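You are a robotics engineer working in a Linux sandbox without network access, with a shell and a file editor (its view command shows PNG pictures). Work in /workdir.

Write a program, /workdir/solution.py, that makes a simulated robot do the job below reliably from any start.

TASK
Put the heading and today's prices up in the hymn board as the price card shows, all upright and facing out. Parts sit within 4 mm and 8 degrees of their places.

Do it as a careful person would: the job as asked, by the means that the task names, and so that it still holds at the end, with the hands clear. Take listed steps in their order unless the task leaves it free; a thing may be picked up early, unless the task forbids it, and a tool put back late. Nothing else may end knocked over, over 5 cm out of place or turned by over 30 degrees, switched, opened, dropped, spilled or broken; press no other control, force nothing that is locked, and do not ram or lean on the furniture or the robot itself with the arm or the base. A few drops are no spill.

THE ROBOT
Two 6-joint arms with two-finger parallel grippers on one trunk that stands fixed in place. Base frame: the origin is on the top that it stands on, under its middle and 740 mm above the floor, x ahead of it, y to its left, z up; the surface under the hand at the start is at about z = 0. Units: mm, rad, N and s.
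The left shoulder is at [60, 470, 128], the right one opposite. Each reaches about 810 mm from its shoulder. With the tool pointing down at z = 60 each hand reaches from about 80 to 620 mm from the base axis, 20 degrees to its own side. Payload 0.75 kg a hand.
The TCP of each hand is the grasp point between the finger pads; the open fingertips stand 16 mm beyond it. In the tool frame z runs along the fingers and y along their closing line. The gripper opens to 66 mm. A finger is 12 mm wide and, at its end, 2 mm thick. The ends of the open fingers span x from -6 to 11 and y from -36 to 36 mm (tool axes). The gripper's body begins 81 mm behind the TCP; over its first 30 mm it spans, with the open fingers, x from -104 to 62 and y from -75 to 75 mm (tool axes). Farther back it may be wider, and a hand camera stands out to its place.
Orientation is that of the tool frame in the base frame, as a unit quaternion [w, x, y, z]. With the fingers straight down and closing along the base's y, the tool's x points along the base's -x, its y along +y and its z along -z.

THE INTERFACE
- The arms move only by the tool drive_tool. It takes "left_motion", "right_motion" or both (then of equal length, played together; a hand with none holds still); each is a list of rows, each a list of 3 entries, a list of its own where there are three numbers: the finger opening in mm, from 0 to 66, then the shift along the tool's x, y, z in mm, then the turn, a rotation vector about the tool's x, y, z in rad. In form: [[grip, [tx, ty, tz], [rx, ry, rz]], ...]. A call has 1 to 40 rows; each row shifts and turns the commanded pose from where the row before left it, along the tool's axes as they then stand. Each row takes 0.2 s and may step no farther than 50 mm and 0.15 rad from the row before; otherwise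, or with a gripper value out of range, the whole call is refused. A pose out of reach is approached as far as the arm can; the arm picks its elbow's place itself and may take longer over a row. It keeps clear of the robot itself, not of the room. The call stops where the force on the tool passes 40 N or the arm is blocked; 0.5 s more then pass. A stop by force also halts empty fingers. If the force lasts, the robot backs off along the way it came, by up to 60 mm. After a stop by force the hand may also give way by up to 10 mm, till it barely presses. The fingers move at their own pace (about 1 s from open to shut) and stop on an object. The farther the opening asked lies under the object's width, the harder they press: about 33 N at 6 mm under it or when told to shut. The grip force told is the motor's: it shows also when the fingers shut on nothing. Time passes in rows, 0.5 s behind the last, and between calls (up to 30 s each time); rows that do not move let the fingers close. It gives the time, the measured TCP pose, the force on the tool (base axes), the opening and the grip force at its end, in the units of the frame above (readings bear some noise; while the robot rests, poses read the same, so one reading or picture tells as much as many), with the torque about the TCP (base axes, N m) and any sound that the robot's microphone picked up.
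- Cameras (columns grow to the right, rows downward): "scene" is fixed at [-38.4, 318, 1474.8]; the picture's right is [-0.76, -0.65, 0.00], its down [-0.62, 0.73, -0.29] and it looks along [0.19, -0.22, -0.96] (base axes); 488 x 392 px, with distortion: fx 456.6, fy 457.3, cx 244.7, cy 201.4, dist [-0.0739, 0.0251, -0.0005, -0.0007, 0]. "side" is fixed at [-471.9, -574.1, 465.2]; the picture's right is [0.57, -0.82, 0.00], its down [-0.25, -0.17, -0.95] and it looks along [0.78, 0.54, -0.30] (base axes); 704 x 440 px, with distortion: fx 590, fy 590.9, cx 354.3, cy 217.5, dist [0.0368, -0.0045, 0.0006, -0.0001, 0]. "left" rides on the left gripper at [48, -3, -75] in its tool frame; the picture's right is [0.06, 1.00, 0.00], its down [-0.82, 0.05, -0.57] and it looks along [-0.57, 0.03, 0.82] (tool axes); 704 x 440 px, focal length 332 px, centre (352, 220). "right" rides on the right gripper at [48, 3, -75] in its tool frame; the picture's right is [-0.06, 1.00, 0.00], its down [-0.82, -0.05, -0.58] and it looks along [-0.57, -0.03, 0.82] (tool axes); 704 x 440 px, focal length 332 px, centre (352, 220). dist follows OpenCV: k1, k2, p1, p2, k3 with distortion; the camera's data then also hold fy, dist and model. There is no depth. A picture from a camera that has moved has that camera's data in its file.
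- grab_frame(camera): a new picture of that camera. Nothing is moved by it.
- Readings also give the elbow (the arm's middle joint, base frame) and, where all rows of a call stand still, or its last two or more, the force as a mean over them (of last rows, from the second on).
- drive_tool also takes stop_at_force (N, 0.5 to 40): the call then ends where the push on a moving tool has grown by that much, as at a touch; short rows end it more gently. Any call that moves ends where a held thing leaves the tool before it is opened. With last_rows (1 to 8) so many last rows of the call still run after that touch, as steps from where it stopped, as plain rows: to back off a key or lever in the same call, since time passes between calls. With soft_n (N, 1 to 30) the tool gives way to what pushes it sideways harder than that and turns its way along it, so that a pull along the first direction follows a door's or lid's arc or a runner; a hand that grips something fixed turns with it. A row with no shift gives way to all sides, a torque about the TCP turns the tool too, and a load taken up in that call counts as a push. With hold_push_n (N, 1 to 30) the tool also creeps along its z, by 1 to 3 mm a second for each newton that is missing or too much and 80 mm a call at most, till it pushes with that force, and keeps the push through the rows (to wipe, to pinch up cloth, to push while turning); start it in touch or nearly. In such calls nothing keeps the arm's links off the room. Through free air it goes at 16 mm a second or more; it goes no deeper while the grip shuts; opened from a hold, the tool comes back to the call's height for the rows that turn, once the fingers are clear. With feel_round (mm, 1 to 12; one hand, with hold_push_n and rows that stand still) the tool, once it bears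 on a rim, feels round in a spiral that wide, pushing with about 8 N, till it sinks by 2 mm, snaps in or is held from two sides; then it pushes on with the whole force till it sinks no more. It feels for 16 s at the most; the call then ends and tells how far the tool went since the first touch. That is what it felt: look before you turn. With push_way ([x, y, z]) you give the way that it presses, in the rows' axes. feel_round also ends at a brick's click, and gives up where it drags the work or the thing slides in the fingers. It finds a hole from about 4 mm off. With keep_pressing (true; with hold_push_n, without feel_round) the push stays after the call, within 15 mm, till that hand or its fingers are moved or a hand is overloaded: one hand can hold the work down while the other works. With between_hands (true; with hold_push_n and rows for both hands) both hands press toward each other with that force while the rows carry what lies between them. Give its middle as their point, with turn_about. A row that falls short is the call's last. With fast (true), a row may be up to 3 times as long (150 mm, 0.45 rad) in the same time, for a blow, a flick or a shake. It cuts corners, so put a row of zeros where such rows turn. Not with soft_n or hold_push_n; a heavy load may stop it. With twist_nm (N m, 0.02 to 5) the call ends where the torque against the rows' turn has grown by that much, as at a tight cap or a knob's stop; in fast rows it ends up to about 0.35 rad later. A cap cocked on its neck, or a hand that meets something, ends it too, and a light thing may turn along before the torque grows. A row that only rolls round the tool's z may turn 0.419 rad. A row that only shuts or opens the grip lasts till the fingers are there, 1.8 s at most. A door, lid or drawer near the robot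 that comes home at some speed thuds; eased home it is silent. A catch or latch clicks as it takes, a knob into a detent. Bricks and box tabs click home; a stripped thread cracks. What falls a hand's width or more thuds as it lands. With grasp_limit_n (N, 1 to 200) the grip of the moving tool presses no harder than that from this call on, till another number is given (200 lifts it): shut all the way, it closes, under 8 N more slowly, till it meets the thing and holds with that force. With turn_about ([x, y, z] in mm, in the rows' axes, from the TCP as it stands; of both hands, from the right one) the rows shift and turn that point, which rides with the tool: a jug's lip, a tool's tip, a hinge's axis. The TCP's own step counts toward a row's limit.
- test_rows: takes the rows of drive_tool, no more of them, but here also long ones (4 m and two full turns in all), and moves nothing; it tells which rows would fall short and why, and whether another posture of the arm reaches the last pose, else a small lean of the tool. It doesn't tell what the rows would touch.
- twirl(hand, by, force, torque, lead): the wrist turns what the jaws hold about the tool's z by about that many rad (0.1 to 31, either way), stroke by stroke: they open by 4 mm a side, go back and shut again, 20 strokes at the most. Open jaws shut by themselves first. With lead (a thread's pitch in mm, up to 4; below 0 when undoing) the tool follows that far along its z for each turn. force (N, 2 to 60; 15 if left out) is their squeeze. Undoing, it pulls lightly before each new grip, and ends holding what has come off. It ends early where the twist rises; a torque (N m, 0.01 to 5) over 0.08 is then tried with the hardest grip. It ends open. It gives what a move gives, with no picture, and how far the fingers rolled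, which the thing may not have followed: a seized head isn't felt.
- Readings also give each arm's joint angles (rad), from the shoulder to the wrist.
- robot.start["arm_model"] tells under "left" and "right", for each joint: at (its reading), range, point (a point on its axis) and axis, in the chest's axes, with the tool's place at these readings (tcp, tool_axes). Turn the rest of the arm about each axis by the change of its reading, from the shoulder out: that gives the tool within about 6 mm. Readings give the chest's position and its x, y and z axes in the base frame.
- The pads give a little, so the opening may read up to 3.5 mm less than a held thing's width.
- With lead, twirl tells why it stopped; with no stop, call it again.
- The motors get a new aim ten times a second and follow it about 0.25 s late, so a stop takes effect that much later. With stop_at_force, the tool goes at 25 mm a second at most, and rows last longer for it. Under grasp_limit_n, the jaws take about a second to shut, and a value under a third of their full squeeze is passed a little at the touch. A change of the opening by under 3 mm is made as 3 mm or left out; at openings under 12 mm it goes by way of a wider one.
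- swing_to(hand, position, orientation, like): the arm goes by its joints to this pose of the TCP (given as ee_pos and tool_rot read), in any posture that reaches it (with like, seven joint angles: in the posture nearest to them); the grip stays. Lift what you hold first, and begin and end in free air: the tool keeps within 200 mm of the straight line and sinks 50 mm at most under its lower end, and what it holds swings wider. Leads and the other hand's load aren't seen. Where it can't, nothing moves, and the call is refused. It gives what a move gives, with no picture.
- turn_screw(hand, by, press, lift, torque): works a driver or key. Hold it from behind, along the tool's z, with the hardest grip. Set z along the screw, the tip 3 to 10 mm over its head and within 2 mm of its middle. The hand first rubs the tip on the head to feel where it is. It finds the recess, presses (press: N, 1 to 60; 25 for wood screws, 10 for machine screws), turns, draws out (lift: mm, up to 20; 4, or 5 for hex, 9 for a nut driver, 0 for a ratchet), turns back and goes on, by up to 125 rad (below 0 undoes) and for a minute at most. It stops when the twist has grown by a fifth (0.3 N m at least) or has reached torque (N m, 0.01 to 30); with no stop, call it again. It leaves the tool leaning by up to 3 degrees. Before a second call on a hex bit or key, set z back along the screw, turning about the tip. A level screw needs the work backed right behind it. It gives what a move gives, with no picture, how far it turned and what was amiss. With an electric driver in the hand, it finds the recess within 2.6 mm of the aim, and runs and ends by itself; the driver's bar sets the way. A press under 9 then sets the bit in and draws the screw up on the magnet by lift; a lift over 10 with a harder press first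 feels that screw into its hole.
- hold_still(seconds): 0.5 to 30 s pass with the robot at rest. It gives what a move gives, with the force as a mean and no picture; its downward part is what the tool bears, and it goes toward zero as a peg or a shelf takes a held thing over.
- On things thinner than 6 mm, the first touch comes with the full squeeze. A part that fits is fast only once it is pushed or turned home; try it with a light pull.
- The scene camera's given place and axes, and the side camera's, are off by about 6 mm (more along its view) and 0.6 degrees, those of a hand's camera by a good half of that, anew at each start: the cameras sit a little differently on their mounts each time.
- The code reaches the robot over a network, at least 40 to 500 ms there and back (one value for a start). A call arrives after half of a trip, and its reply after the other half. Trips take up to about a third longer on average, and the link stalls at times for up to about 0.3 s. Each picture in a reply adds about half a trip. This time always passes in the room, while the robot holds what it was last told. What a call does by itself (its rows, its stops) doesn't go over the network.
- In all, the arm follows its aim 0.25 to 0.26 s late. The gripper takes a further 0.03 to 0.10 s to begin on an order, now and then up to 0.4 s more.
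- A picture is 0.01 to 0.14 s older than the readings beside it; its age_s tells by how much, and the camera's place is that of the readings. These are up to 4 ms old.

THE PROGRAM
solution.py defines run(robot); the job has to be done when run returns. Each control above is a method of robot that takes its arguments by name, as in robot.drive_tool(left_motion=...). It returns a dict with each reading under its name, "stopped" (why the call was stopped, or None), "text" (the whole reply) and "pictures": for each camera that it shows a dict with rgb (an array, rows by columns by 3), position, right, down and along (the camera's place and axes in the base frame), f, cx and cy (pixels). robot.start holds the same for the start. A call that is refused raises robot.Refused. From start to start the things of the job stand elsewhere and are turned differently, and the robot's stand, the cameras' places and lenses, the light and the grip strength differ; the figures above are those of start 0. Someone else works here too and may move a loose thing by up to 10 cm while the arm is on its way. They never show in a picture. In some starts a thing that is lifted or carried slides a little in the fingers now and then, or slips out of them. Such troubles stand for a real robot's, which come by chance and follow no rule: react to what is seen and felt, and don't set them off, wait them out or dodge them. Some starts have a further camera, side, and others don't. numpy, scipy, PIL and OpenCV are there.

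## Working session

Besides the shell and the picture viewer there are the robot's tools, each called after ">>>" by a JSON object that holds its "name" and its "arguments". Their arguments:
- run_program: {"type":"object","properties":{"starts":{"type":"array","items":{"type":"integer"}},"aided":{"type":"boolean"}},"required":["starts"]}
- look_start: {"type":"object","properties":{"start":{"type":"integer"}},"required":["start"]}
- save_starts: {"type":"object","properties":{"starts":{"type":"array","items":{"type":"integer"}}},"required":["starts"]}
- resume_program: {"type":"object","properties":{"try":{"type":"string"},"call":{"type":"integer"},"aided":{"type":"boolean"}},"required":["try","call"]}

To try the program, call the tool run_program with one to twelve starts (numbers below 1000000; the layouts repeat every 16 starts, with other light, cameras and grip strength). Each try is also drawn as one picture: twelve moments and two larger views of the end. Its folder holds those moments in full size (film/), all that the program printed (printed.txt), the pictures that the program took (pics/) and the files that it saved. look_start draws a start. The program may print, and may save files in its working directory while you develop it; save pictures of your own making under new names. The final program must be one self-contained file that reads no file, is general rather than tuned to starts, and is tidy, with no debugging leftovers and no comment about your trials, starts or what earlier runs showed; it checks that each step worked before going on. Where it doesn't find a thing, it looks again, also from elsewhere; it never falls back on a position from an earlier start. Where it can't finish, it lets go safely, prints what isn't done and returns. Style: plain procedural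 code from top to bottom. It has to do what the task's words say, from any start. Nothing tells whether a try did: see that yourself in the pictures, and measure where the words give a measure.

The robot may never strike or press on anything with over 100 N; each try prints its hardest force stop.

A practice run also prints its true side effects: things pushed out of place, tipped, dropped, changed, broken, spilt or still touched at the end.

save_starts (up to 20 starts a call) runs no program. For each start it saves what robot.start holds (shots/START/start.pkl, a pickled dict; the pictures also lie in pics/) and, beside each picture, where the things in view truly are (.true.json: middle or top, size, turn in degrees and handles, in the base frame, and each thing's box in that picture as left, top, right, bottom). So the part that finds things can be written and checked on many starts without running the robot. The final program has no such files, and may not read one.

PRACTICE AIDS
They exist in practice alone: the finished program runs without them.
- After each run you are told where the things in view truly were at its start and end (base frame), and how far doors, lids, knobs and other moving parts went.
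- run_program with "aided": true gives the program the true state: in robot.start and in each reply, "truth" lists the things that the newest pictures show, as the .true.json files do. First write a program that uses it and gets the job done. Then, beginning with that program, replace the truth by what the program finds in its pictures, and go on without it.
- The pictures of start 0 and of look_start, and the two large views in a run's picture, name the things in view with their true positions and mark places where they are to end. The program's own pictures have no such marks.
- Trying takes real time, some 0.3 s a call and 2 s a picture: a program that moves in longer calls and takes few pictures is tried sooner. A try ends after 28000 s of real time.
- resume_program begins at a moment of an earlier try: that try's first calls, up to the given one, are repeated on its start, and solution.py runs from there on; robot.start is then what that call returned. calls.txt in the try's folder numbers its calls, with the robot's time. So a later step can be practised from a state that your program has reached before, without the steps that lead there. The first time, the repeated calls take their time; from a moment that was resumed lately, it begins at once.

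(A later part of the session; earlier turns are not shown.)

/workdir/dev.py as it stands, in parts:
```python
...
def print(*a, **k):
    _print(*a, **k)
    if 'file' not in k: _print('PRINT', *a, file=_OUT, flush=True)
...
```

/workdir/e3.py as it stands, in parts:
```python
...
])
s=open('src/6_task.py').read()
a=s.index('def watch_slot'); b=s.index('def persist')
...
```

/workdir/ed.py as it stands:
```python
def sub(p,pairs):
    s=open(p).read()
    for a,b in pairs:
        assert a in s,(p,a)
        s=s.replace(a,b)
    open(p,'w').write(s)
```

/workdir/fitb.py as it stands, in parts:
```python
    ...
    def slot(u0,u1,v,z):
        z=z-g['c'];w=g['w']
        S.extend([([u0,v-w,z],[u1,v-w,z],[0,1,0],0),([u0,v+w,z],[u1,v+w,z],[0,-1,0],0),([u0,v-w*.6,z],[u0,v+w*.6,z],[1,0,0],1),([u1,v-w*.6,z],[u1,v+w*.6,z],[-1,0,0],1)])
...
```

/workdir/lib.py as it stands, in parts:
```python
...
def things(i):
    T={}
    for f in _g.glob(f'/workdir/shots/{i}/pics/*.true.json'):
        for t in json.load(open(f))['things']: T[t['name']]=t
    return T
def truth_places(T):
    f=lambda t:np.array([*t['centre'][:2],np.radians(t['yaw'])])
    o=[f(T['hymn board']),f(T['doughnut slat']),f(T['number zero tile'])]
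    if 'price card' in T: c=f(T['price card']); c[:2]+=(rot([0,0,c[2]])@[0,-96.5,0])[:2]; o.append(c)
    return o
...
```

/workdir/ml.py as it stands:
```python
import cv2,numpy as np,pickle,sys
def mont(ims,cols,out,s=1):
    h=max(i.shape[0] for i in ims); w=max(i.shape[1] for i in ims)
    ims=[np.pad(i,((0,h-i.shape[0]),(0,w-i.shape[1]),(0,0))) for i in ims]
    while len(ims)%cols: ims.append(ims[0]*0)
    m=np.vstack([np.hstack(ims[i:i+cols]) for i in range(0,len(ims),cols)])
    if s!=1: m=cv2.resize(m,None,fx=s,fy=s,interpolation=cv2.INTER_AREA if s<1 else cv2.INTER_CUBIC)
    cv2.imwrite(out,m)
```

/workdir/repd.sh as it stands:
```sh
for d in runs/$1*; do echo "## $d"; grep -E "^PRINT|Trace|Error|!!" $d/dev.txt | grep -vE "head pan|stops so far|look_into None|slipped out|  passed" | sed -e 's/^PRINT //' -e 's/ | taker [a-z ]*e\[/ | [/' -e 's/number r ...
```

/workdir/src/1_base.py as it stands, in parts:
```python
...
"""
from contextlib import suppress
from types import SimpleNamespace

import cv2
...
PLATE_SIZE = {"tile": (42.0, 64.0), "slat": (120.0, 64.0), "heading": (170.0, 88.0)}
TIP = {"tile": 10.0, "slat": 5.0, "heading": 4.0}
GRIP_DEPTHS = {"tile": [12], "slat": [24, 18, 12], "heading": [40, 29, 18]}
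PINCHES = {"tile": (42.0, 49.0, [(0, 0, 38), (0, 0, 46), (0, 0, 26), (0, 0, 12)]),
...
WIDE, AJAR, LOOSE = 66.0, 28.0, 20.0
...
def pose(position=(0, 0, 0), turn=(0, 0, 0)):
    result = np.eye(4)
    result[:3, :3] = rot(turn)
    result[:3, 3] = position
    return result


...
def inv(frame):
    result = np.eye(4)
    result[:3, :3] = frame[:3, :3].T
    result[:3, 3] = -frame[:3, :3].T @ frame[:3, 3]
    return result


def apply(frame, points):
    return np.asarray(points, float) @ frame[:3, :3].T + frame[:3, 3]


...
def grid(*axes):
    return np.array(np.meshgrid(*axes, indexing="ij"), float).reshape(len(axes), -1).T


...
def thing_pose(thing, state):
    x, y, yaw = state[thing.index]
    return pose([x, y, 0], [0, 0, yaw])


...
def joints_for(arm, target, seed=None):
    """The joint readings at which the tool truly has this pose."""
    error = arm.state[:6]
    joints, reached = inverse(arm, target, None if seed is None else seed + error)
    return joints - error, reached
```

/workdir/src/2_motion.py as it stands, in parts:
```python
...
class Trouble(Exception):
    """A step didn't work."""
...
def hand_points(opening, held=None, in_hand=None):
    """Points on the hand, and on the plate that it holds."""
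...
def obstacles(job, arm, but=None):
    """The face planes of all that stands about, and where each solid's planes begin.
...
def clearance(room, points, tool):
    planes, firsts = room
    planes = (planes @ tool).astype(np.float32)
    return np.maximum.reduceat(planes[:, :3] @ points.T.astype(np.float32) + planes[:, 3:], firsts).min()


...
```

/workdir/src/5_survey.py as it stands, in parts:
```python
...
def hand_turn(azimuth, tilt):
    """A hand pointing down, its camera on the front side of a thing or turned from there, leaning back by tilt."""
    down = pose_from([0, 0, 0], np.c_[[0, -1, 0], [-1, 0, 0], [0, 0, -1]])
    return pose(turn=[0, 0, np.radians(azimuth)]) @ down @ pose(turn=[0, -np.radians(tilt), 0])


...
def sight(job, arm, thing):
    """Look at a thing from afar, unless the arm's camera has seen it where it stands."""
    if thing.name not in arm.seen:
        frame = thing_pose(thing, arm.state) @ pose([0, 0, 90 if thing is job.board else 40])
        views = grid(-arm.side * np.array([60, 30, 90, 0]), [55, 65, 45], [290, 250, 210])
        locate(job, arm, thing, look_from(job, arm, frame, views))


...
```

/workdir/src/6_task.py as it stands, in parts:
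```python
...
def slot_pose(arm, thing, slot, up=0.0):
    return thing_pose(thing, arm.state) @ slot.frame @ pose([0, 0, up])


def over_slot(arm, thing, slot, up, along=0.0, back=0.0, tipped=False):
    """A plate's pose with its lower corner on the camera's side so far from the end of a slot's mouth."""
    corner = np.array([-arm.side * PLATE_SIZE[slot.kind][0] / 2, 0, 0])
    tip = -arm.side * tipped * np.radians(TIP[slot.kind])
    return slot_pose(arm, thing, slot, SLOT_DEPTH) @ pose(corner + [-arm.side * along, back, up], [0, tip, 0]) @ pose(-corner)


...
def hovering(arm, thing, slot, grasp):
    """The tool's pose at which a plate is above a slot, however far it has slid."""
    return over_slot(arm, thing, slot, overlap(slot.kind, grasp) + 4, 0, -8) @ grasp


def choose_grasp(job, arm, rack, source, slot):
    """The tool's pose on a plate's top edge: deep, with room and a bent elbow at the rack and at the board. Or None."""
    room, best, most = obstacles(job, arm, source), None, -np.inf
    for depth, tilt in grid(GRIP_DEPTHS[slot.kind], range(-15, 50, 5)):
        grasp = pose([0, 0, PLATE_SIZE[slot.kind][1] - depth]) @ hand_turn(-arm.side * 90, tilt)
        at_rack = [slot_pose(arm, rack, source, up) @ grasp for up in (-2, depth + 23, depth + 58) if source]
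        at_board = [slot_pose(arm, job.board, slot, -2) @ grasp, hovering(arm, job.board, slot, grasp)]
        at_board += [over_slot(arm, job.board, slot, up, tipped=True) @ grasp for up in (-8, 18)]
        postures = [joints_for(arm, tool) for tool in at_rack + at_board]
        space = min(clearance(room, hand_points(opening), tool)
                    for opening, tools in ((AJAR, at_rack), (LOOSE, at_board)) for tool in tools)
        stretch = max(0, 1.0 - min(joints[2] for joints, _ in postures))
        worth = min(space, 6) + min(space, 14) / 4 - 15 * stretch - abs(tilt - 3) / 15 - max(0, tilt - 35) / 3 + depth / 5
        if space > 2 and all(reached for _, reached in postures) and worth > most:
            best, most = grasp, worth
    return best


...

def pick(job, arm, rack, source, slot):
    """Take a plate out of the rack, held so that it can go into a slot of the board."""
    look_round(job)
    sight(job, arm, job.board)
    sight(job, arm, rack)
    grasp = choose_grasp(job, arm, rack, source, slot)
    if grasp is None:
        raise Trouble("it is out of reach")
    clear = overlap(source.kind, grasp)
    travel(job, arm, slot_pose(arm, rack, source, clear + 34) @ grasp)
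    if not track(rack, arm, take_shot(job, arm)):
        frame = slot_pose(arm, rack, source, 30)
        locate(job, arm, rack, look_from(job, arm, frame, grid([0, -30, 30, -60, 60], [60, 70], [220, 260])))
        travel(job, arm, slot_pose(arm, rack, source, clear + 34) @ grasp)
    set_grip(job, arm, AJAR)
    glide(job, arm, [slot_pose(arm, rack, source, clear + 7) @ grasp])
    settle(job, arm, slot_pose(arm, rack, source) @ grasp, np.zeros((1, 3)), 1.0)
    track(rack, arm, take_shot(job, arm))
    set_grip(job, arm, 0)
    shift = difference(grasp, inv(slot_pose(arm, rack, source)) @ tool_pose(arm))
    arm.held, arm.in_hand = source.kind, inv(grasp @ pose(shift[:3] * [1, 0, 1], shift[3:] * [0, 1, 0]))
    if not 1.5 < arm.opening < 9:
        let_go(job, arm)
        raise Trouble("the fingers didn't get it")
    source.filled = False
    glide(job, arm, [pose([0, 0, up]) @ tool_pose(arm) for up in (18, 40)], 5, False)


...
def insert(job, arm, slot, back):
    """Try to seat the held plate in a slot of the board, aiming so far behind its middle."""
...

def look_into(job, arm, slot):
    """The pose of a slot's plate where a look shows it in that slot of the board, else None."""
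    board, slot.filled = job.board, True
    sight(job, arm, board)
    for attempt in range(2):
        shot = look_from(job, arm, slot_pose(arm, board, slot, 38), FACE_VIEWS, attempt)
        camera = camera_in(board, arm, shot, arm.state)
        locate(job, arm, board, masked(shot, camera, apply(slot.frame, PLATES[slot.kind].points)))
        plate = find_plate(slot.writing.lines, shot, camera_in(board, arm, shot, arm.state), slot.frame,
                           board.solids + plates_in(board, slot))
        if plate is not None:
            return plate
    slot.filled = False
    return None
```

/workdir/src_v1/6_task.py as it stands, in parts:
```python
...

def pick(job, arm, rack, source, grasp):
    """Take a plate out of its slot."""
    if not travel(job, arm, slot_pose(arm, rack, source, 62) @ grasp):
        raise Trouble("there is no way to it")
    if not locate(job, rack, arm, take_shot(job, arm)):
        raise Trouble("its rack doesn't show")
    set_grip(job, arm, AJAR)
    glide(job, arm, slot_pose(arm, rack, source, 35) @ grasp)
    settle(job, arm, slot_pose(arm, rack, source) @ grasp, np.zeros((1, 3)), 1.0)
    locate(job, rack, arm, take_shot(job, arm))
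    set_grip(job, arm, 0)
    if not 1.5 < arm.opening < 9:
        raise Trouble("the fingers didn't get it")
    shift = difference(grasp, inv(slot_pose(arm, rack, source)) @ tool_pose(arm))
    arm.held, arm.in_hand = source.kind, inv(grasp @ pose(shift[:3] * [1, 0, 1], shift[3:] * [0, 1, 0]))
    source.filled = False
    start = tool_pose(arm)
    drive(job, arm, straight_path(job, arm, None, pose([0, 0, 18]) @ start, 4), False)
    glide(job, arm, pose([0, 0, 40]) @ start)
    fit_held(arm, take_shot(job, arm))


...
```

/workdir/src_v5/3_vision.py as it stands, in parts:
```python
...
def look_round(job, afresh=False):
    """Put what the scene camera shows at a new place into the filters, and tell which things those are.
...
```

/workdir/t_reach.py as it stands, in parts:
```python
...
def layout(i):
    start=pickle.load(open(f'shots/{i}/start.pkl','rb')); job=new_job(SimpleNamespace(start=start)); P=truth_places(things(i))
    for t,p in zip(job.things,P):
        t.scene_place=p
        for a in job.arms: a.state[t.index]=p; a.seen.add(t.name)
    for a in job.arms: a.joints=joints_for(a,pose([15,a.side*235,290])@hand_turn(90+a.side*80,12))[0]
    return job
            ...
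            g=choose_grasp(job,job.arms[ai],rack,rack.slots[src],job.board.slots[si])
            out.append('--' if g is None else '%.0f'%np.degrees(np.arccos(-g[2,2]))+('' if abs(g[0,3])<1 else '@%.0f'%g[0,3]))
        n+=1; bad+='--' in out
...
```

```bash
cd /workdir && cat > t_reach2.py <<'E'
from t_reach import *
def diag(i,xy,si):
    job=layout(i)
    for a in job.arms: a.state[9:11]=xy
    ai=0 if job.board.slots[si].kind!='tile' else 1
    arm=job.arms[ai]; slot=job.board.slots[si]
    for k,s in enumerate(job.board.slots): s.filled=(k<si and s.kind=='tile') if ai==1 else (s.kind=='tile' or k<si)
    room=obstacles(job,arm)
    print('case',i,xy,si,'slot at',slot_pose(arm,job.board,slot)[:3,3].round())
    for tilt in range(-30,65,10):
        depth=GRIP_DEPTHS[slot.kind][0]
        grasp = pose([0, 0, PLATE_SIZE[slot.kind][1] - depth]) @ hand_turn(-arm.side * 90, tilt)
        at_board = [slot_pose(arm, job.board, slot, -2) @ grasp, hovering(arm, job.board, slot, grasp)]
        at_board += [over_slot(arm, job.board, slot, up, tipped=True) @ grasp for up in (-8, 18)]
        P=[joints_for(arm,t) for t in at_board]
        print(tilt,[int(r) for _,r in P],np.array([clearance(room,hand_points(LOOSE),t) for t in at_board]).round(),P[0][0],P[1][0])
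    print(arm.limits.T)
diag(0,[178,-6],1); diag(8,[361,-84],9); diag(3,[414,79],7); diag(1,[155,-56],0)
E
OMP_NUM_THREADS=1 python t_reach2.py
```

```text
case 0 [178, -6] 1 slot at [103. -31.  12.]
-30 [1, 1, 1, 1] [-5.  3.  2. 10.] [ 1.49  0.76  1.05 -0.04  1.86 -0.08] [ 1.51  0.72  0.96 -0.04  1.99 -0.07]
-20 [1, 1, 1, 1] [-2.  7.  4. 13.] [ 1.49  0.62  1.25 -0.03  1.62 -0.08] [ 1.5   0.57  1.16 -0.02  1.75 -0.07]
-10 [1, 1, 1, 1] [ 0.  9.  6. 15.] [ 1.48  0.49  1.43 -0.02  1.39 -0.09] [ 1.5   0.44  1.35 -0.01  1.52 -0.07]
0 [1, 1, 1, 1] [ 2. 11.  7. 15.] [ 1.47  0.38  1.61  0.    1.15 -0.1 ] [ 1.49  0.33  1.53  0.    1.29 -0.08]
10 [1, 1, 1, 1] [ 2. 11.  9. 16.] [ 1.46  0.29  1.77  0.02  0.91 -0.12] [ 1.48  0.22  1.69  0.02  1.06 -0.09]
20 [1, 1, 1, 1] [ 3. 11.  9. 20.] [ 1.46  0.21  1.93  0.06  0.66 -0.16] [ 1.48  0.13  1.85  0.04  0.81 -0.12]
30 [1, 1, 0, 1] [ 5. 14.  7. 15.] [ 1.44  0.15  2.07  0.16  0.41 -0.26] [ 1.47  0.06  2.    0.1   0.56 -0.17]
40 [0, 1, 0, 0] [ 2. 26.  4. 12.] [ 1.43  0.12  2.2   0.6   0.16 -0.7 ] [ 1.46  0.01  2.14  0.24  0.31 -0.32]
50 [0, 0, 0, 0] [ 2. 20.  2. 12.] [ 1.42  0.12  2.32 -0.62 -0.2   0.52] [ 1.45 -0.01  2.27  1.38  0.1  -1.46]
60 [0, 0, 0, 0] [ 2. 20. -5.  7.] [ 1.41  0.16  2.41 -0.3  -0.49  0.18] [ 1.44  0.01  2.37 -0.39 -0.3   0.31]
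[[-3.05 -1.82  0.03 -3.05 -1.83 -3.05]
 [ 3.05  1.22  3.11  3.05  2.2   3.05]]
case 8 [361, -84] 9 slot at [436. -89. 168.]
-30 [0, 0, 0, 0] [18. 73. 32. 52.] [ 1.06  1.17 -0.1  -0.24  2.44 -0.68] [ 1.07  1.08 -0.1  -0.22  2.52 -0.68]
-20 [0, 0, 0, 0] [18. 90. 31. 57.] [ 1.04  1.15 -0.1  -0.17  2.34 -0.68] [ 1.05  1.06 -0.1  -0.16  2.42 -0.67]
-10 [0, 0, 0, 0] [17. 93. 31. 57.] [ 1.01  1.13 -0.1  -0.09  2.23 -0.67] [ 1.02  1.04 -0.1  -0.09  2.32 -0.67]
0 [0, 0, 0, 0] [17. 94. 31. 57.] [ 0.98  1.12 -0.1  -0.    2.11 -0.66] [ 0.99  1.02 -0.1  -0.    2.21 -0.65]
10 [0, 0, 0, 0] [16. 87. 30. 56.] [ 0.95  1.11 -0.1   0.1   1.99 -0.65] [ 0.96  1.01 -0.1   0.1   2.09 -0.64]
20 [0, 0, 0, 0] [16. 77. 30. 53.] [ 0.91  1.11 -0.1   0.21  1.86 -0.64] [ 0.92  1.   -0.1   0.2   1.96 -0.62]
30 [0, 0, 0, 0] [15. 66. 30. 45.] [ 0.88  1.11 -0.1   0.33  1.72 -0.64] [ 0.89  1.01 -0.1   0.32  1.82 -0.6 ]
40 [0, 0, 0, 0] [16. 55. 30. 36.] [ 0.84  1.13 -0.1   0.46  1.58 -0.66] [ 0.85  1.02 -0.1   0.44  1.67 -0.6 ]
50 [1, 0, 1, 1] [17. 48. 31. 33.] [ 0.81  0.88  0.46  0.65  1.21 -0.88] [ 0.82  1.04 -0.1   0.57  1.52 -0.63]
60 [1, 1, 1, 1] [ 9. 39. 17. 35.] [ 0.78  0.75  0.8   0.91  0.98 -1.14] [ 0.79  0.81  0.43  0.78  1.18 -0.87]
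[[-3.05 -1.82  0.03 -3.05 -1.83 -3.05]
 [ 3.05  1.22  3.11  3.05  2.2   3.05]]
case 3 [414, 79] 7 slot at [440.  55. 116.]
-30 [0, 0, 0, 0] [ 5. 28.  9. 20.] [ 1.03  1.23 -0.09 -0.26  2.4  -0.69] [ 1.04  1.17 -0.1  -0.25  2.47 -0.68]
-20 [0, 0, 0, 0] [ 8. 28. 13. 20.] [ 1.    1.2  -0.09 -0.18  2.29 -0.68] [ 1.01  1.14 -0.1  -0.18  2.36 -0.68]
-10 [0, 0, 0, 0] [ 9. 29. 14. 20.] [ 0.98  1.17 -0.08 -0.1   2.17 -0.67] [ 0.99  1.12 -0.1  -0.1   2.25 -0.67]
0 [0, 0, 0, 0] [ 9. 30. 14. 20.] [ 0.94  1.15 -0.06 -0.    2.05 -0.66] [ 0.95  1.1  -0.1  -0.    2.13 -0.65]
10 [0, 0, 0, 0] [ 9. 28. 10. 20.] [ 0.91  1.13 -0.05  0.11  1.92 -0.65] [ 0.92  1.09 -0.1   0.11  2.01 -0.64]
20 [0, 0, 0, 0] [ 8. 28.  9. 20.] [ 0.87  1.13 -0.03  0.22  1.78 -0.66] [ 0.88  1.09 -0.1   0.22  1.88 -0.63]
30 [0, 0, 1, 1] [ 5. 28.  7. 20.] [ 0.84  0.85  0.54  0.36  1.36 -0.77] [ 0.85  1.09 -0.1   0.34  1.74 -0.63]
40 [1, 1, 1, 1] [ 2. 28.  4. 18.] [ 0.8   0.78  0.73  0.53  1.16 -0.9 ] [ 0.81  0.79  0.55  0.49  1.31 -0.8 ]
50 [1, 1, 1, 1] [ 2. 28. -1. 10.] [ 0.77  0.69  0.97  0.76  0.97 -1.12] [ 0.78  0.65  0.87  0.7   1.06 -1.01]
60 [1, 1, 1, 1] [ 2. 22. -5.  3.] [ 0.74  0.65  1.14  1.06  0.86 -1.4 ] [ 0.75  0.6   1.07  0.97  0.91 -1.26]
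[[-3.05 -1.82  0.03 -3.05 -1.83 -3.05]
 [ 3.05  1.22  3.11  3.05  2.2   3.05]]
case 1 [155, -56] 0 slot at [85. 21. 12.]
-30 [1, 1, 1, 1] [-23. -13. -21. -12.] [ 1.54  0.8   1.   -0.05  1.86 -0.11] [ 1.55  0.76  0.89 -0.05  2.02 -0.1 ]
-20 [1, 1, 1, 1] [-24. -13. -20. -11.] [ 1.53  0.66  1.21 -0.04  1.61 -0.11] [ 1.55  0.61  1.11 -0.03  1.78 -0.1 ]
-10 [1, 1, 1, 1] [-23. -10. -16.  -8.] [ 1.52  0.54  1.4  -0.02  1.37 -0.11] [ 1.54  0.47  1.3  -0.02  1.54 -0.1 ]
0 [1, 1, 1, 1] [-20.  -7. -14.  -5.] [ 1.51  0.43  1.58 -0.    1.13 -0.13] [ 1.53  0.35  1.49 -0.    1.31 -0.11]
10 [1, 1, 1, 1] [-18.  -5.  -9.  -4.] [ 1.5   0.33  1.75  0.03  0.89 -0.15] [ 1.52  0.25  1.66  0.02  1.07 -0.13]
20 [1, 1, 1, 1] [-6. -4.  5.  6.] [ 1.49  0.25  1.91  0.08  0.64 -0.21] [ 1.51  0.15  1.82  0.06  0.82 -0.16]
30 [1, 1, 1, 1] [ 2.  9. -1.  5.] [ 1.48  0.2   2.05  0.22  0.39 -0.34] [ 1.5   0.08  1.97  0.13  0.57 -0.23]
40 [0, 1, 0, 0] [-3. 16. -2. -2.] [ 1.46  0.17  2.18  0.84  0.15 -0.97] [ 1.49  0.03  2.11  0.31  0.32 -0.41]
50 [0, 0, 0, 0] [-5. 10. -4. -3.] [ 1.45  0.18  2.29 -0.66 -0.24  0.52] [ 1.48  0.01  2.24  1.37  0.13 -1.47]
60 [0, 0, 0, 0] [-5.  1. -5. -5.] [ 1.44  0.22  2.38 -0.36 -0.53  0.21] [ 1.47  0.03  2.34 -0.52 -0.31  0.41]
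[[-3.05 -1.82  0.03 -3.05 -1.83 -3.05]
 [ 3.05  1.22  3.11  3.05  2.2   3.05]]
```

```bash
cd /workdir && cp -r src src_v6 && cat ed.py && python - <<'E'
from ed import sub
sub('src/1_base.py',[('''GRIP_DEPTHS = {"tile": [12], "slat": [24, 18, 12], "heading": [40, 29, 18]}''',
'''GRIP_POINTS = {"tile": [(0, 12)], "slat": [(0, 24), (0, 18), (0, 12), (35, 20)],
               "heading": [(0, 40), (0, 29), (0, 18), (25, 40), (50, 43)]}''')])
sub('src/6_task.py',[('''    """The tool's pose on a plate's top edge: deep, with room and a bent elbow at the rack and at the board. Or None."""''',
'''    """The tool's pose on a plate's top edge: deep, central, with room and a bent elbow at both ends of the way. Or None."""'''),
('''    for depth, tilt in grid(GRIP_DEPTHS[slot.kind], range(-15, 50, 5)):
        grasp = pose([0, 0, PLATE_SIZE[slot.kind][1] - depth]) @ hand_turn(-arm.side * 90, tilt)''',
'''    for (aside, depth), tilt in product(GRIP_POINTS[slot.kind], range(-15, 60, 5)):
        grasp = pose([-arm.side * aside, 0, PLATE_SIZE[slot.kind][1] - depth]) @ hand_turn(-arm.side * 90, tilt)'''),
('''        worth = min(space, 6) + min(space, 14) / 4 - 15 * stretch - abs(tilt - 3) / 15 - max(0, tilt - 35) / 3 + depth / 5
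        if space > 2 and''','''        lean = abs(tilt - 3) / 15 + max(0, tilt - 35) / 3
        worth = min(space, 6) + min(space, 14) / 4 - 15 * stretch - lean + depth / 5 - aside / 6
        if space > 0.5 and''')])
sub('src/1_base.py',[('from contextlib import suppress\n','from contextlib import suppress\nfrom itertools import product\n')])
E
(OMP_NUM_THREADS=1 timeout 550 python t_reach.py 0 8 > /tmp/r0.txt 2>&1 & OMP_NUM_THREADS=1 timeout 550 python t_reach.py 1 8 > /tmp/r1.txt 2>&1; wait; cat /tmp/r0.txt /tmp/r1.txt); cat runs/020_start86/printed.txt | tail -5
```

```text
def sub(p,pairs):
    s=open(p).read()
    for a,b in pairs:
        assert a in s,(p,a)
        s=s.replace(a,b)
    open(p,'w').write(s)
0 [178.  -6.] [-69. -54.] -90 ['--', '35', '5', '5', '25']
0 [154.  22.] [-93. -26.] -90 ['--', '5', '5', '5', '15']
2 [169.  54.] [-95.   9.] -91 ['--', '15', '5', '5', '10']
8 [394. -37.] [85. 22.] -94 ['5', '20', '5', '30', '55@-25']
8 [361. -84.] [ 52. -25.] -94 ['5', '5', '5', '30', '55@-25']
8 [387. -76.] [ 78. -17.] -94 ['5', '10', '5', '30', '--']
14 [161.  -3.] [-88.   0.] -92 ['--', '25', '5', '5', '25']
5 of 32
5 [187.  58.] [-56. -37.] -99 ['--', '15', '5', '5', '15']
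5 [195.  65.] [-48. -30.] -99 ['--', '20', '5', '5', '15']
9 [168.  52.] [-90.  -3.] -94 ['--', '10', '5', '5', '10']
3 of 32
learn_arm: the board has been moved
The heading and all prices are up.
```

```bash
cd /workdir && cat > t_reach2.py <<'E'
from t_reach import *
def diag(i,xy,si,yaw=None):
    job=layout(i)
    for a in job.arms:
        a.state[9:11]=xy
        if yaw: a.state[11]=np.radians(yaw)
    ai=0 if job.board.slots[si].kind!='tile' else 1
    arm=job.arms[ai]; slot=job.board.slots[si]
    for k,s in enumerate(job.board.slots): s.filled=(k<si and s.kind=='tile') if ai==1 else (s.kind=='tile' or k<si)
    room=obstacles(job,arm)
    print('case',i,xy,si,'slot at',slot_pose(arm,job.board,slot)[:3,3].round())
    def who(t):
        planes,firsts=room; p=apply(t,hand_points(LOOSE)); c=np.maximum.reduceat(planes[:,:3]@p.T+planes[:,3:],firsts)
        k,j=np.unravel_index(c.argmin(),c.shape); return '%d:%s'%(k,hand_points(LOOSE)[j].round())
    for tilt in range(-30,65,10):
        depth=GRIP_POINTS[slot.kind][0][1]
        grasp = pose([0, 0, PLATE_SIZE[slot.kind][1] - depth]) @ hand_turn(-arm.side * 90, tilt)
        at_board = [slot_pose(arm, job.board, slot, -2) @ grasp, hovering(arm, job.board, slot, grasp)]
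        at_board += [over_slot(arm, job.board, slot, up, tipped=True) @ grasp for up in (-8, 18)]
        P=[joints_for(arm,t) for t in at_board]
        print(tilt,[int(r) for _,r in P],np.array([clearance(room,hand_points(LOOSE),t) for t in at_board]).round(1),who(at_board[0]),who(at_board[2]))
diag(5,[195,65],1); diag(0,[178,-6],1); diag(6,[186,54],1,-90)
E
OMP_NUM_THREADS=1 python t_reach2.py
```

```text
case 5 [195, 65] 1 slot at [117.  52.  12.]
-30 [0, 0, 1, 0] [ 4.7 14.7  9.4 19.7] 9:[-22. -32. -32.] 9:[-17. -28. -20.]
-20 [0, 0, 1, 1] [ 7.8 14.4 13.2 19.7] 9:[-22. -32. -32.] 9:[-17. -28. -20.]
-10 [1, 1, 1, 1] [ 8.7 13.4 13.7 19.7] 9:[ 15. -28. -20.] 9:[-11. -23.  -8.]
0 [1, 1, 1, 1] [ 8.7 21.6 11.4 19.7] 9:[-17. -28. -20.] 2:[ 24.  75. -78.]
10 [1, 1, 1, 1] [ 8.7 17.8  7.  15.8] 9:[-17. -28. -20.] 2:[ 24.  75. -78.]
20 [1, 1, 1, 1] [ 4.7 13.5  2.3 11. ] 2:[ 24.  75. -78.] 2:[ 24.  75. -78.]
30 [1, 1, 1, 1] [-0.1  8.7 -2.8  6. ] 2:[ 24.  75. -78.] 2:[ 24.  75. -78.]
40 [0, 1, 0, 0] [-5.2  3.7 -8.   0.7] 2:[ 24.  75. -78.] 2:[ 24.  75. -78.]
50 [0, 0, 0, 0] [ -9.2  -1.6 -11.   -4.5] 2:[ 24.  75. -90.] 2:[ 24.  75. -78.]
60 [0, 0, 0, 0] [-10.9  -6.8 -10.6  -9.5] 2:[ 24.  75. -90.] 2:[ 12.  75. -78.]
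case 0 [178, -6] 1 slot at [103. -31.  12.]
-30 [1, 1, 1, 1] [-5.4  3.4  1.6 10.4] 2:[-24.  75. -78.] 2:[-24.  75. -78.]
-20 [1, 1, 1, 1] [-2.2  6.6  4.2 12.9] 2:[-24.  75. -78.] 2:[-24.  75. -78.]
-10 [1, 1, 1, 1] [ 0.4  9.2  6.  14.7] 2:[-24.  75. -78.] 2:[-24.  75. -78.]
0 [1, 1, 1, 1] [ 2.2 11.   6.6 15. ] 2:[-24.  75. -78.] 2:[-12.  75. -78.]
10 [1, 1, 1, 1] [ 2.5 10.6  9.  15.9] 2:[-12.  75. -78.] 2:[-24.  75. -78.]
20 [1, 1, 1, 1] [ 3.4 11.3  8.7 19.7] 2:[-24.  75. -78.] 9:[ 15. -28. -20.]
30 [1, 1, 0, 1] [ 4.7 14.1  6.8 14.8] 9:[ 22. -32. -32.] 9:[ 22. -32. -32.]
40 [0, 1, 0, 0] [ 1.8 25.9  3.9 11.7] 9:[ 28. -35. -45.] 9:[ 28. -35. -45.]
50 [0, 0, 0, 0] [ 1.7 19.7  1.7 11.7] 9:[ 28. -35. -45.] 9:[ 28. -35. -45.]
60 [0, 0, 0, 0] [ 1.7 19.7 -4.7  6.6] 9:[ 28. -35. -45.] 13:[  36.  -36. -112.]
case 6 [186, 54] 1 slot at [111.  29.  12.]
-30 [0, 0, 1, 1] [ 4.7 -2.2  9.4 19.7] 9:[-22. -32. -32.] 9:[-17. -28. -20.]
-20 [1, 1, 1, 1] [ 7.8 15.2 12.4 19.7] 9:[-22. -32. -32.] 2:[-12.  75. -78.]
-10 [1, 1, 1, 1] [ 8.7 18.1 13.5 19.7] 9:[-17. -28. -20.] 2:[-24.  75. -78.]
0 [1, 1, 1, 1] [ 8.7 18.5 11.7 19.7] 9:[-17. -28. -20.] 2:[ 24.  75. -78.]
10 [1, 1, 1, 1] [ 7.9 16.7  9.1 17.9] 2:[ 24.  75. -78.] 2:[ 24.  75. -78.]
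20 [1, 1, 1, 1] [ 5.4 14.1  5.9 14.7] 2:[ 24.  75. -78.] 2:[ 24.  75. -78.]
30 [1, 1, 0, 1] [ 2.2 10.9  4.7 13.3] 2:[ 24.  75. -78.] 2:[ 12.  75. -78.]
40 [0, 1, 0, 0] [ 1.   7.1  3.9 11.7] 2:[ 12.  75. -78.] 9:[ 28. -35. -45.]
50 [0, 0, 0, 0] [ 0.3  6.   1.7 11.7] 2:[  0.  75. -78.] 9:[ 28. -35. -45.]
60 [0, 0, 0, 0] [ 0.1  5.3 -4.7  6.6] 2:[-12.  75. -78.] 13:[  36.  -36. -112.]
```

```bash
cd /workdir && cat > t_reach3.py <<'E'
from t_reach import *
def diag(i,xy,si,src):
    job=layout(i)
    for a in job.arms: a.state[9:11]=xy
    arm=job.arms[1]; slot=job.board.slots[si]; rack=job.tiles; source=rack.slots[src]
    room=obstacles(job,arm,source)
    print('case',i,xy,si,'src at',slot_pose(arm,rack,source)[:3,3].round(),'in board',(inv(thing_pose(job.board,arm.state))@slot_pose(arm,rack,source))[:3,3].round())
    def who(t):
        planes,firsts=room; p=apply(t,hand_points(AJAR)); c=np.maximum.reduceat(planes[:,:3]@p.T+planes[:,3:],firsts)
        k,j=np.unravel_index(c.argmin(),c.shape); return '%d:%s'%(k,hand_points(AJAR)[j].round())
    for tilt in range(-30,45,10):
        depth=12
        grasp = pose([0, 0, PLATE_SIZE[slot.kind][1] - depth]) @ hand_turn(-arm.side * 90, tilt)
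        at = [slot_pose(arm, rack, source, up) @ grasp for up in (-2, depth + 23, depth + 58)]
        P=[joints_for(arm,t) for t in at]
        print(tilt,[int(r) for _,r in P],np.array([clearance(room,hand_points(AJAR),t) for t in at]).round(1),who(at[0]),who(at[2]))
diag(5,[195,65],1,3); diag(0,[178,-6],1,3); diag(9,[168,52],1,3)
E
OMP_NUM_THREADS=1 python t_reach3.py; python - <<'E'
import sys; sys.path.insert(0,'/workdir')
from lib import *
for i in range(16):
    try:
        P=truth_places(things(i)); B=inv(pose([*P[0][:2],0],[0,0,P[0][2]]))
        print(i,P[0][:2],'slats',apply(B,[*P[1][:2],0])[:2].round(),'%.0f'%np.degrees(P[1][2]-P[0][2]),'tiles',apply(B,[*P[2][:2],0])[:2].round(),'%.0f'%np.degrees(P[2][2]-P[0][2]))
    except KeyError: pass
E
```

```text
case 5 [195, 65] 1 src at [ 265. -168.    6.] in board [219. 105.   6.]
-30 [1, 1, 1] [-35.8  -9.   -2.6] 10:[-94. -22. -97.] 13:[ -36.    0. -100.]
-20 [1, 1, 1] [-17.1  -7.8   1.5] 10:[-104.  -22.  -97.] 13:[-55.   0. -97.]
-10 [1, 1, 1] [-9.9 -5.1 -2.3] 11:[-75. -22. -97.] 13:[-55. -22. -97.]
0 [1, 1, 1] [-7.6 -4.7  3.6] 11:[ -94.  -22. -109.] 13:[-65. -11. -97.]
10 [1, 1, 1] [-8.4 -5.3 12.5] 11:[-104.  -22.  -97.] 13:[-84. -11. -97.]
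20 [1, 1, 1] [-2.5  3.8 23.4] 13:[-104.  -22.  -97.] 13:[-94.   0. -97.]
30 [1, 1, 1] [11.  20.2 33.2] 24:[ 22. -14. -32.] 13:[-104.    0.  -97.]
40 [1, 1, 1] [ 5.7 30.  41. ] 25:[ 66.   0. -76.] 21:[ 8. 16. 16.]
case 0 [178, -6] 1 src at [ 238. -214.    6.] in board [208.  60.   6.]
-30 [1, 1, 1] [-35.8 -12.6  -4.4] 10:[-94. -22. -97.] 13:[-12. -40. -78.]
-20 [1, 1, 1] [-17.1  -6.   -4.5] 10:[-104.  -22.  -97.] 13:[-24. -40. -78.]
-10 [1, 1, 1] [-5.  -3.4  1.5] 13:[ -24.  -36. -147.] 13:[ -36.  -36. -100.]
0 [1, 1, 1] [-5.2 -4.2 10.1] 13:[-65.  22. -97.] 13:[-55. -22. -97.]
10 [1, 1, 1] [-5.  -2.2 12.2] 13:[-75. -11. -97.] 13:[-55. -22. -97.]
20 [1, 1, 1] [-4.6  1.5 19.3] 13:[-94. -11. -97.] 13:[-65. -22. -97.]
30 [1, 1, 1] [ 5.9 10.3 24. ] 13:[-104.  -22.  -97.] 13:[-84. -22. -97.]
40 [1, 1, 1] [ 5.7 29.3 34.1] 25:[ 66.   0. -76.] 13:[-104.  -22.  -97.]
case 9 [168, 52] 1 src at [ 215. -191.    6.] in board [239.  64.   6.]
-30 [1, 1, 1] [-28.8 -13.1 -11.1] 10:[-84.  22. -97.] 11:[-104.   11.  -97.]
-20 [1, 1, 1] [-17.1 -10.6  -5. ] 10:[-104.   22.  -97.] 13:[ -55.    0. -109.]
-10 [1, 1, 1] [-9.3 -8.5 -4.5] 11:[-104.   11. -133.] 13:[-75.   0. -97.]
0 [1, 1, 1] [-8.6 -3.5  2.8] 11:[-104.    0. -109.] 13:[-94.   0. -97.]
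10 [1, 1, 1] [-4.7 -1.6 14.7] 13:[-104.   22.  -97.] 13:[-94.   0. -97.]
20 [1, 1, 1] [15.7 17.7 25.9] 24:[ 22.  14. -32.] 13:[-104.    0.  -97.]
30 [1, 1, 1] [11. 30. 41.] 24:[ 22. -14. -32.] 21:[ 8. 16. 16.]
40 [1, 1, 1] [ 5.7 30.  41. ] 25:[ 66.   0. -76.] 21:[ 8. 16. 16.]
0 [247.  48.] slats [-332.   85.] -26 tiles [320.   7.] 15
1 [253. -49.] slats [-291.    5.] 5 tiles [301.  70.] 3
2 [264.  45.] slats [-313.  156.] 1 tiles [303.  20.] 24
3 [338.  60.] slats [-311.  -20.] -19 tiles [310. -54.] 20
4 [325.  55.] slats [-298.  -22.] -6 tiles [ 313. -113.] -29
5 [243.  95.] slats [-331.   13.] 16 tiles [306.  97.] 35
6 [286.  38.] slats [-294.  159.] 6 tiles [290. -91.] 13
7 [188. 108.] slats [-301.  159.] 6 tiles [309. -20.] -30
8 [309. -59.] slats [-324.  -49.] 5 tiles [303.  -7.] 11
9 [258.  55.] slats [-322.   25.] -10 tiles [308. -34.] -8
10 [283. -64.] slats [-314.  -80.] 2 tiles [282.  -6.] 7
11 [330.  52.] slats [-321.   34.] -22 tiles [ 284. -185.] 1
12 [282. -44.] slats [-322.   94.] -26 tiles [328.   2.] 11
13 [282.  50.] slats [-300.   26.] -3 tiles [322.  77.] 12
14 [249.  -3.] slats [-312.   18.] 20 tiles [309.   6.] 36
15 [297.  59.] slats [-315.   83.] 4 tiles [336.  10.] 3
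```

```bash
cd /workdir && python - <<'E'
from ed import sub
sub('src/6_task.py',[('''    for (aside, depth), tilt in product(GRIP_POINTS[slot.kind], range(-15, 60, 5)):
        grasp = pose([-arm.side * aside, 0, PLATE_SIZE[slot.kind][1] - depth]) @ hand_turn(-arm.side * 90, tilt)''',
'''    for (aside, depth), facing, tilt in product(GRIP_POINTS[slot.kind], (1, -1), range(-15, 60, 5)):
        grasp = pose([-arm.side * aside, 0, PLATE_SIZE[slot.kind][1] - depth]) @ hand_turn(-arm.side * facing * 90, facing * tilt)'''),
('''        lean = abs(tilt - 3) / 15 + max(0, tilt - 35) / 3
        worth = min(space, 6) + min(space, 14) / 4 - 15 * stretch - lean + depth / 5 - aside / 6
''','''        unease = 15 * stretch + abs(tilt - 3) / 15 + max(0, tilt - 35) / 3 + aside / 6 + 20 * (facing < 0)
        worth = min(space, 6) + min(space, 14) / 4 + depth / 5 - unease
''')])
sub('t_reach.py',[("+('' if abs(g[0,3])<1 else '@%.0f'%g[0,3]))","+('' if abs(g[0,3])<1 else '@%.0f'%g[0,3])+('@M' if g[0,0]*job.arms[ai].side>0 else ''))")])
E
(OMP_NUM_THREADS=1 timeout 570 python t_reach.py 0 8 > /tmp/r0.txt 2>&1 & OMP_NUM_THREADS=1 timeout 570 python t_reach.py 1 8 > /tmp/r1.txt 2>&1; wait; cat /tmp/r0.txt /tmp/r1.txt)
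```

```text
0 [178.  -6.] [-69. -54.] -90 ['--', '35', '5', '5', '25']
0 [154.  22.] [-93. -26.] -90 ['--', '5', '5', '5', '15']
2 [169.  54.] [-95.   9.] -91 ['--', '15', '5', '5', '10']
8 [394. -37.] [85. 22.] -94 ['5', '20', '5', '30', '55@-25']
8 [361. -84.] [ 52. -25.] -94 ['5', '5', '5', '30', '55@-25']
8 [387. -76.] [ 78. -17.] -94 ['5', '10', '5', '30', '55@-50@M']
14 [161.  -3.] [-88.   0.] -92 ['--', '25', '5', '5', '25']
4 of 32
5 [187.  58.] [-56. -37.] -99 ['--', '15', '5', '5', '15']
5 [195.  65.] [-48. -30.] -99 ['--', '20', '5', '5', '15']
9 [168.  52.] [-90.  -3.] -94 ['--', '10', '5', '5', '10']
3 of 32
```

```bash
cd /workdir && python - <<'E'
from ed import sub
sub('src/6_task.py',[('''    for (aside, depth), facing, tilt in product(GRIP_POINTS[slot.kind], (1, -1), range(-15, 60, 5)):
        grasp = pose([-arm.side * aside, 0, PLATE_SIZE[slot.kind][1] - depth]) @ hand_turn(-arm.side * facing * 90, facing * tilt)''',
'''    for (aside, depth), tilt in product(GRIP_POINTS[slot.kind], range(-15, 60, 5)):
        grasp = pose([-arm.side * aside, 0, PLATE_SIZE[slot.kind][1] - depth]) @ hand_turn(-arm.side * 90, tilt)'''),
(' + aside / 6 + 20 * (facing < 0)',' + aside / 6'),
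('''def pick(job, arm, rack, source, slot):
    """Take a plate out of the rack, held so that it can go into a slot of the board."""
    look_round(job)
    sight(job, arm, job.board)
    sight(job, arm, rack)
    grasp = choose_grasp(job, arm, rack, source, slot)
    if grasp is None:
        raise Trouble("it is out of reach")
    clear''','''def pick(job, arm, rack, source, grasp):
    """Take a standing plate by its top edge."""
    clear'''),
('''def look_into(job, arm, slot):
    """The pose of a slot's plate where a look shows it in that slot of the board, else None."""
    board, slot.filled = job.board, True
    sight(job, arm, board)
''','''def look_into(job, _, slot):
    """The pose of a slot's plate where the nearer hand's camera shows it in that slot of the board, else None."""
    board, slot.filled = job.board, True
    arm = min(job.arms, key=lambda arm: np.linalg.norm(slot_pose(arm, board, slot)[:3, 3] - arm.points[0]))
    sight(job, arm, board)
''')])
E
cat t_d0.py t_d1.py t_d2.py; sh repd.sh 032 60 | cut -c1-170
```

```text
from lib import *
import sys
def drops(pat='028'):
    D=[]
    for f in sorted(_g.glob(f'runs/{pat}*/drops.pkl')):
        for d in pickle.load(open(f,'rb')):
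            d['run']=f.split('/')[1]; D.append(d)
    return D
import glob as _g
if __name__=='__main__':
    D=drops()
    print(len(D))
    ims=[]
    for k,d in enumerate(D):
        print(k,d['run'],d['arm'],d['slot'],[(v['azimuth'],v['ok']) for v in d['views']])
        if d['views']:
            im=cv2.imdecode(d['views'][0]['png'],1)[:,:,::-1].copy(); cv2.putText(im,str(k),(5,30),0,1,(255,255,255),2); ims.append(im[:380,100:604])
    mont(ims[:12],4,'v/m.png',.9); mont(ims[12:],4,'v/m2.png',.9)
from lib import *
from t_d0 import drops
import sys
D=drops(sys.argv[2] if len(sys.argv)>2 else '028')
ks=eval(sys.argv[1]); ims=[]
NAMES=['doughnut','six','five','coffee','nine','five','tea','eight','zero','heading']
for k in ks:
    d=D[k]; job=SimpleNamespace(**d['job']); arm=job.arms[d['arm']]; rack=job.things[d['rack']]; slot=job.board.slots[d['slot']]
    views=[]
    for v in d['views']:
        arm.joints=v['joints']; views.append((new_shot(arm,dict(v['picture'],rgb=cv2.imdecode(v['png'],1))),v['camera']))
    t0=time.time(); wooden,others=surroundings(job,arm,rack)
    P,m=rough_plate(slot.kind,views,d['centre'],wooden,others); t1=time.time()
    c=pose([0,0,PLATE_SIZE[slot.kind][1]/2])
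    fits=[fit_plate(slot,views,P@c@pose(turn=t)@inv(c),wooden,others) for t in np.pi*np.r_[[np.zeros(3)],np.eye(3)]]
    Q,good,bad=max(fits,key=lambda f:f[1]-f[2])
    R=[t for t in d['truth'] if t['name']==rack.name]
    T=pose([*R[0]['centre'][:2],0],[0,0,np.radians(R[0]['yaw'])]) if R else thing_pose(rack,arm.state)
    e=min((np.linalg.norm(apply(inv(T),t['centre'])-(Q@c)[:3,3]),i) for i,t in enumerate(d['truth'])); t=d['truth'][e[1]]
    print(k,NAMES[d['slot']],'m %.2f'%m,[(int(f[1]),int(f[2])) for f in fits],t['name'],apply(inv(T),t['centre'])-(Q@c)[:3,3],'tilt',t.get('tilt'),'%.0f'%np.degrees(np.arccos(Q[2,2])),'faceup %.1f'%-Q[2,1],'rough off',(P@c)[:3,3]-(Q@c)[:3,3],'t %.0f %.0f'%(t1-t0,time.time()-t1),flush=True)
    for shot,cam in views[:5]:
        im=shot.picture['rgb'][:,:,::-1].copy(); sf=inv(Q)@cam
        e=visible_edges(shot,sf,silhouette(PLATES[slot.kind],sf[:3,3],1)+slot.writing.lines,[moved(b,inv(Q)) for b in wooden]+[PLATES[slot.kind]],[moved(b,inv(Q)) for b in others])
        if len(e.pixels):
            off,f=edge_offsets(shot.red,e,2)
            for x,o,ok in zip(e.pixels,off,f): cv2.circle(im,tuple(int(v) for v in x*16),14,(0,255,0) if ok and abs(o)<1.5 else (0,0,255),-1,cv2.LINE_AA,4)
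        p=np.nan_to_num(project(shot.picture,cam,(Q@c)[:3,3])); im=cv2.getRectSubPix(im,(186,170),(float(p[0]),float(p[1]))); cv2.putText(im,str(k),(3,16),0,.6,(255,255,0),2); ims.append(im)
    ims+= [ims[-1]*0]*(5-len(views))
mont(ims,10,'v/m%d.png'%ks[0])
from lib import *
from t_d0 import drops
import sys
D=drops(sys.argv[2] if len(sys.argv)>2 else '028'); ims=[]
for k in eval(sys.argv[1]):
    d=D[k]; job=SimpleNamespace(**d['job']); arm=job.arms[d['arm']]; rack=job.things[d['rack']]
    wooden,others=surroundings(job,arm,rack); print(k,[s.filled for s in rack.slots],d['centre'])
    for v in d['views']:
        arm.joints=v['joints']; shot=new_shot(arm,dict(v['picture'],rgb=cv2.imdecode(v['png'],1))); cam=v['camera']
        px=grid(np.arange(0,440,2),np.arange(0,704,2))[:,::-1]
        pts=cam[:3,3]+100*rays_through(shot.picture,cam,px)
        vo=plate_votes(shot,cam,pts,wooden,others).reshape(220,352)
        im=cv2.resize(shot.picture['rgb'][:,:,::-1],(352,220)); ims.append(np.vstack([im,np.uint8(np.dstack([(vo+2)*85]*3))]))
    ims+=[ims[-1]*0]*(5-len(d['views']))
mont(ims,5,'v/m.png')
## runs/032_start134
DROP tile way 120
found nr g258 b4 at [-165.  -46.    3.] up -1.0 r five tile e[-0. -0. -2.] tilt 90/91 call 146
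taken [ 0. 13. 35.] [ 0. -1. -0.] op 41.0 r five tile e[ 0. -3. -1.] tilt 90/91 call 160
 meet giver r five tile e[-3. -3.  1.] tilt 129/131 | [-2.  1. -1.] tilt 129/131 call 171
 meet giver r five tile e[ 4. -1. -1.] tilt 75/76 | [-2. -3. -4.] tilt 75/76 call 188
DROP tile way 132
    !! drive_tool 310 None ['heard: thud']
found nr g278 b23 at [-66.  37.  21.] up -1.0  eight tile e[ 1.  0. -2.] tilt 90/90 call 340
taken [ 0. 13. 35.] [ 0. -1. -0.] op 41.0  eight tile e[ 0. -1. -0.] tilt 90/90 call 360
 meet giver  eight tile e[-1. -1.  1.] tilt 110/110 | [ 1.  2. -1.] tilt 110/110 call 371
 meet giver  eight tile e[ 0.  0. -2.] tilt 85/85 | [ 1.  2. -5.] tilt 85/85 call 388
DROP slat way 71
found slat rack g949 b12 at [-1. -0. 38.] up 0.0 ughnut slat e[-1. -1. -0.] tilt 0/0 call 524
DROP slat way 128
    !! drive_tool 579 None ['heard: thud']
found slat rack g910 b68 at [ -14. -122.   32.] up -0.0 coffee slat e[-1. -1.  0.] tilt 0/0 call 609
DROP slat way 94
found slat rack g655 b69 at [ 2. 53. 44.] up 0.1 tea slat e[-2. -1. -0.] tilt 9/9 call 692
DROP heading way 76
found slat rack g361 b521 None call 769
found hymn board g155 b140 None call 778
found slat rack g0 b0 None call 781
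found slat rack g41 b44 None call 790
found slat rack g29 b28 None call 805
found slat rack g47 b85 None call 821
found slat rack g89 b265 None call 837
found slat rack g0 b0 None call 840
Not done: the heading
## runs/032_start135
DROP tile way 127
found nr g246 b6 at [24. 51. 37.] up -0.9 r five tile e[-2. -0. -0.] tilt 59/58 call 134
taken [-0. 13. 49.] [-0. -1. -0.] op 40.8 r five tile e[-2.  2.  2.] tilt 60/58 call 153
 meet giver r five tile e[ 0.  2. -0.] tilt 84/83 | [ 1.  2. -0.] tilt 84/83 call 164
 meet giver r five tile e[2. 2. 4.] tilt 55/55 | [5. 3. 2.] tilt 55/55 call 182
DROP tile way 124
found nr g530 b8 at [-47. 108.   3.] up 1.0  eight tile e[0. 0. 1.] tilt 90/90 call 322
taken [  0. -13.  41.] [ 0.  1. -0.] op 40.8  eight tile e[1. 1. 1.] tilt 90/90 call 335
 meet giver  eight tile e[-2. -0. -1.] tilt 125/125 | [-3. -1. -0.] tilt 125/125 call 347
 meet giver  eight tile e[-3.  3. -1.] tilt 77/76 | [-2.  2. -2.] tilt 77/76 call 365
DROP slat way 81
found slat rack g1041 b117 at [ 1. -1. 38.] up 0.0 ughnut slat e[ 2. -1. -0.] tilt 0/1 call 498
DROP slat way 86
found slat rack g1075 b54 at [  4. -93.  50.] up -0.0 coffee slat e[ 1. -3. -0.] tilt 0/0 call 584
DROP slat way 83
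found slat rack g565 b52 at [ 1. 50. 38.] up 0.0 tea slat e[ 2. -2. -0.] tilt 0/0 call 664
DROP heading way 88
found slat rack g535 b101 at [24. 70. 21.] up -1.0 ading board e[ 2. -0.  2.] tilt 90/89 call 745
taken [-77.  13.  29.] [-0. -1. -0.] op 54.7 ading board e[ 8. -1. -6.] tilt 90/90 call 758
 meet giver ading board e[ 5. -5. -7.] tilt 108/113 | [ 6. -3. -8.] tilt 108/113 call 769
 meet giver ading board e[ 7. -0. -9.] tilt 36/42 | [ 9.  2. -9.] tilt 36/42 call 786
The heading and all prices are up.
## runs/032_start136
learn_arm: the board has been moved
DROP tile way 110
found nr g262 b1 at [-153.  -57.    3.] up -1.0 r five tile e[ 0.  0. -0.] tilt 90/91 call 153
taken [ 0. 13. 35.] [ 0. -1. -0.] op 40.8 r five tile e[ 0. -1. -1.] tilt 90/91 call 166
 meet giver r five tile e[-2. -2.  1.] tilt 128/130 | [-2. -2.  2.] tilt 128/130 call 177
 meet giver r five tile e[-7. -3.  2.] tilt 103/102 | [-9. -1.  1.] tilt 103/102 call 194
DROP tile way 121
found nr g412 b2 at [-63.  67.  51.] up -0.0  eight tile e[ 1. -0. -1.] tilt 0/1 call 337
DROP slat way 118
found slat rack g1107 b15 at [54. 11. 50.] up -0.0 ughnut slat e[-1. -0. -0.] tilt 0/0 call 471
DROP slat way 126
    !! drive_tool 520 None ['heard: thud']
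found slat rack g1076 b64 at [ 41. -79.  50.] up -0.0 coffee slat e[-1.  0. -0.] tilt 0/0 call 551
DROP slat way 97
found slat rack g600 b17 at [ 6. 50. 44.] up -0.0 tea slat e[-2.  0. -0.] tilt 6/6 call 635
pick: it is out of reach
pick: it is out of reach
pick: it is out of reach
pick: it is out of reach
pick failed again and again
look_into: the left arm has no way to a good view
look_into: the left arm has no way to a good view
look_into: the left arm has no way to a good view
look_into: the left arm has no way to a good view
look_into failed again and again
Not done: the heading
## runs/032_start137
DROP tile way 120
found nr g546 b3 at [22. 41. 22.] up 1.0 r five tile e[-1.  1.  2.] tilt 90/89 call 137
there is no room to take the fallen plate
found nr g548 b1 at [22. 41. 22.] up 1.0 r five tile e[-0.  1.  2.] tilt 90/90 call 167
there is no room to take the fallen plate
found nr g546 b3 at [22. 41. 22.] up 1.0 r five tile e[0. 1. 3.] tilt 90/90 call 197
there is no room to take the fallen plate
found nr g547 b1 at [22. 41. 22.] up 1.0 r five tile e[0. 1. 3.] tilt 90/90 call 227
there is no room to take the fallen plate
found nr g544 b2 at [22. 41. 22.] up 1.0 r five tile e[0. 1. 3.] tilt 90/90 call 257
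DROP tile way 92
found nr g273 b45 at [22. 41. 22.] up 1.0 r five tile e[0. 1. 2.] tilt 90/89 call 377
there is no room to take the fallen plate
found nr g281 b42 at [22. 41. 22.] up 1.0 r five tile e[0. 1. 2.] tilt 90/90 call 406
there is no room to take the fallen plate
found nr g281 b42 at [22. 41. 22.] up 1.0 r five tile e[0. 1. 2.] tilt 90/90 call 435
there is no room to take the fallen plate
found nr g82 b40 None call 463
found hymn board g10 b30 None call 472
found nr g10 b18 None call 484
found nr g60 b21 None call 493
found nr g14 b44 None call 508
found nr g58 b55 None call 524
found nr g65 b46 None call 540
found nr g32 b37 None call 555
DROP slat way 132
    !! drive_tool 630 None ['heard: thud']
found slat rack g933 b60 at [  6. -26.  50.] up 0.0 ughnut slat e[ 0. -5. -0.] tilt 0/0 call 661
taken [51.  0. 50.] [-0.5  0.  -0.9] op 4.8 ughnut slat e[ 1. -5.  1.] tilt 1/0 call 673
 meet giver ughnut slat e[4. 1. 3.] tilt 50/50 | [3. 2. 4.] tilt 50/50 call 685
 meet giver ughnut slat e[-0.  0.  4.] tilt 74/74 | [0. 0. 4.] tilt 74/74 call 702
DROP slat way 84
found slat rack g803 b11 at [  -1. -101.   38.] up 0.0 coffee slat e[ 1. -5. -0.] tilt 0/0 call 777
DROP slat way 113
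found slat rack g371 b187 None call 860
found hymn board g35 b118 None call 875
found slat rack g103 b70 None call 884
found slat rack g54 b239 None call 900
found slat rack g53 b216 None call 917
found slat rack g48 b176 None call 933
found slat rack g19 b29 None call 949
found slat rack g43 b7 None call 964
DROP heading way 75
look_into: the hymn board isn't where it was
look_into: the hymn board isn't where it was
found slat rack g116 b378 None call 1050
found hymn board g107 b161 None call 1059
found slat rack g122 b198 None call 1068
found slat rack g26 b203 None call 1083
found slat rack g0 b0 None call 1100
found slat rack g69 b158 None call 1116
found slat rack g77 b89 None call 1132
found slat rack g63 b14 None call 1141
Not done: the bottom row's second digit, the top row's slat, the top row's first digit, the heading
```

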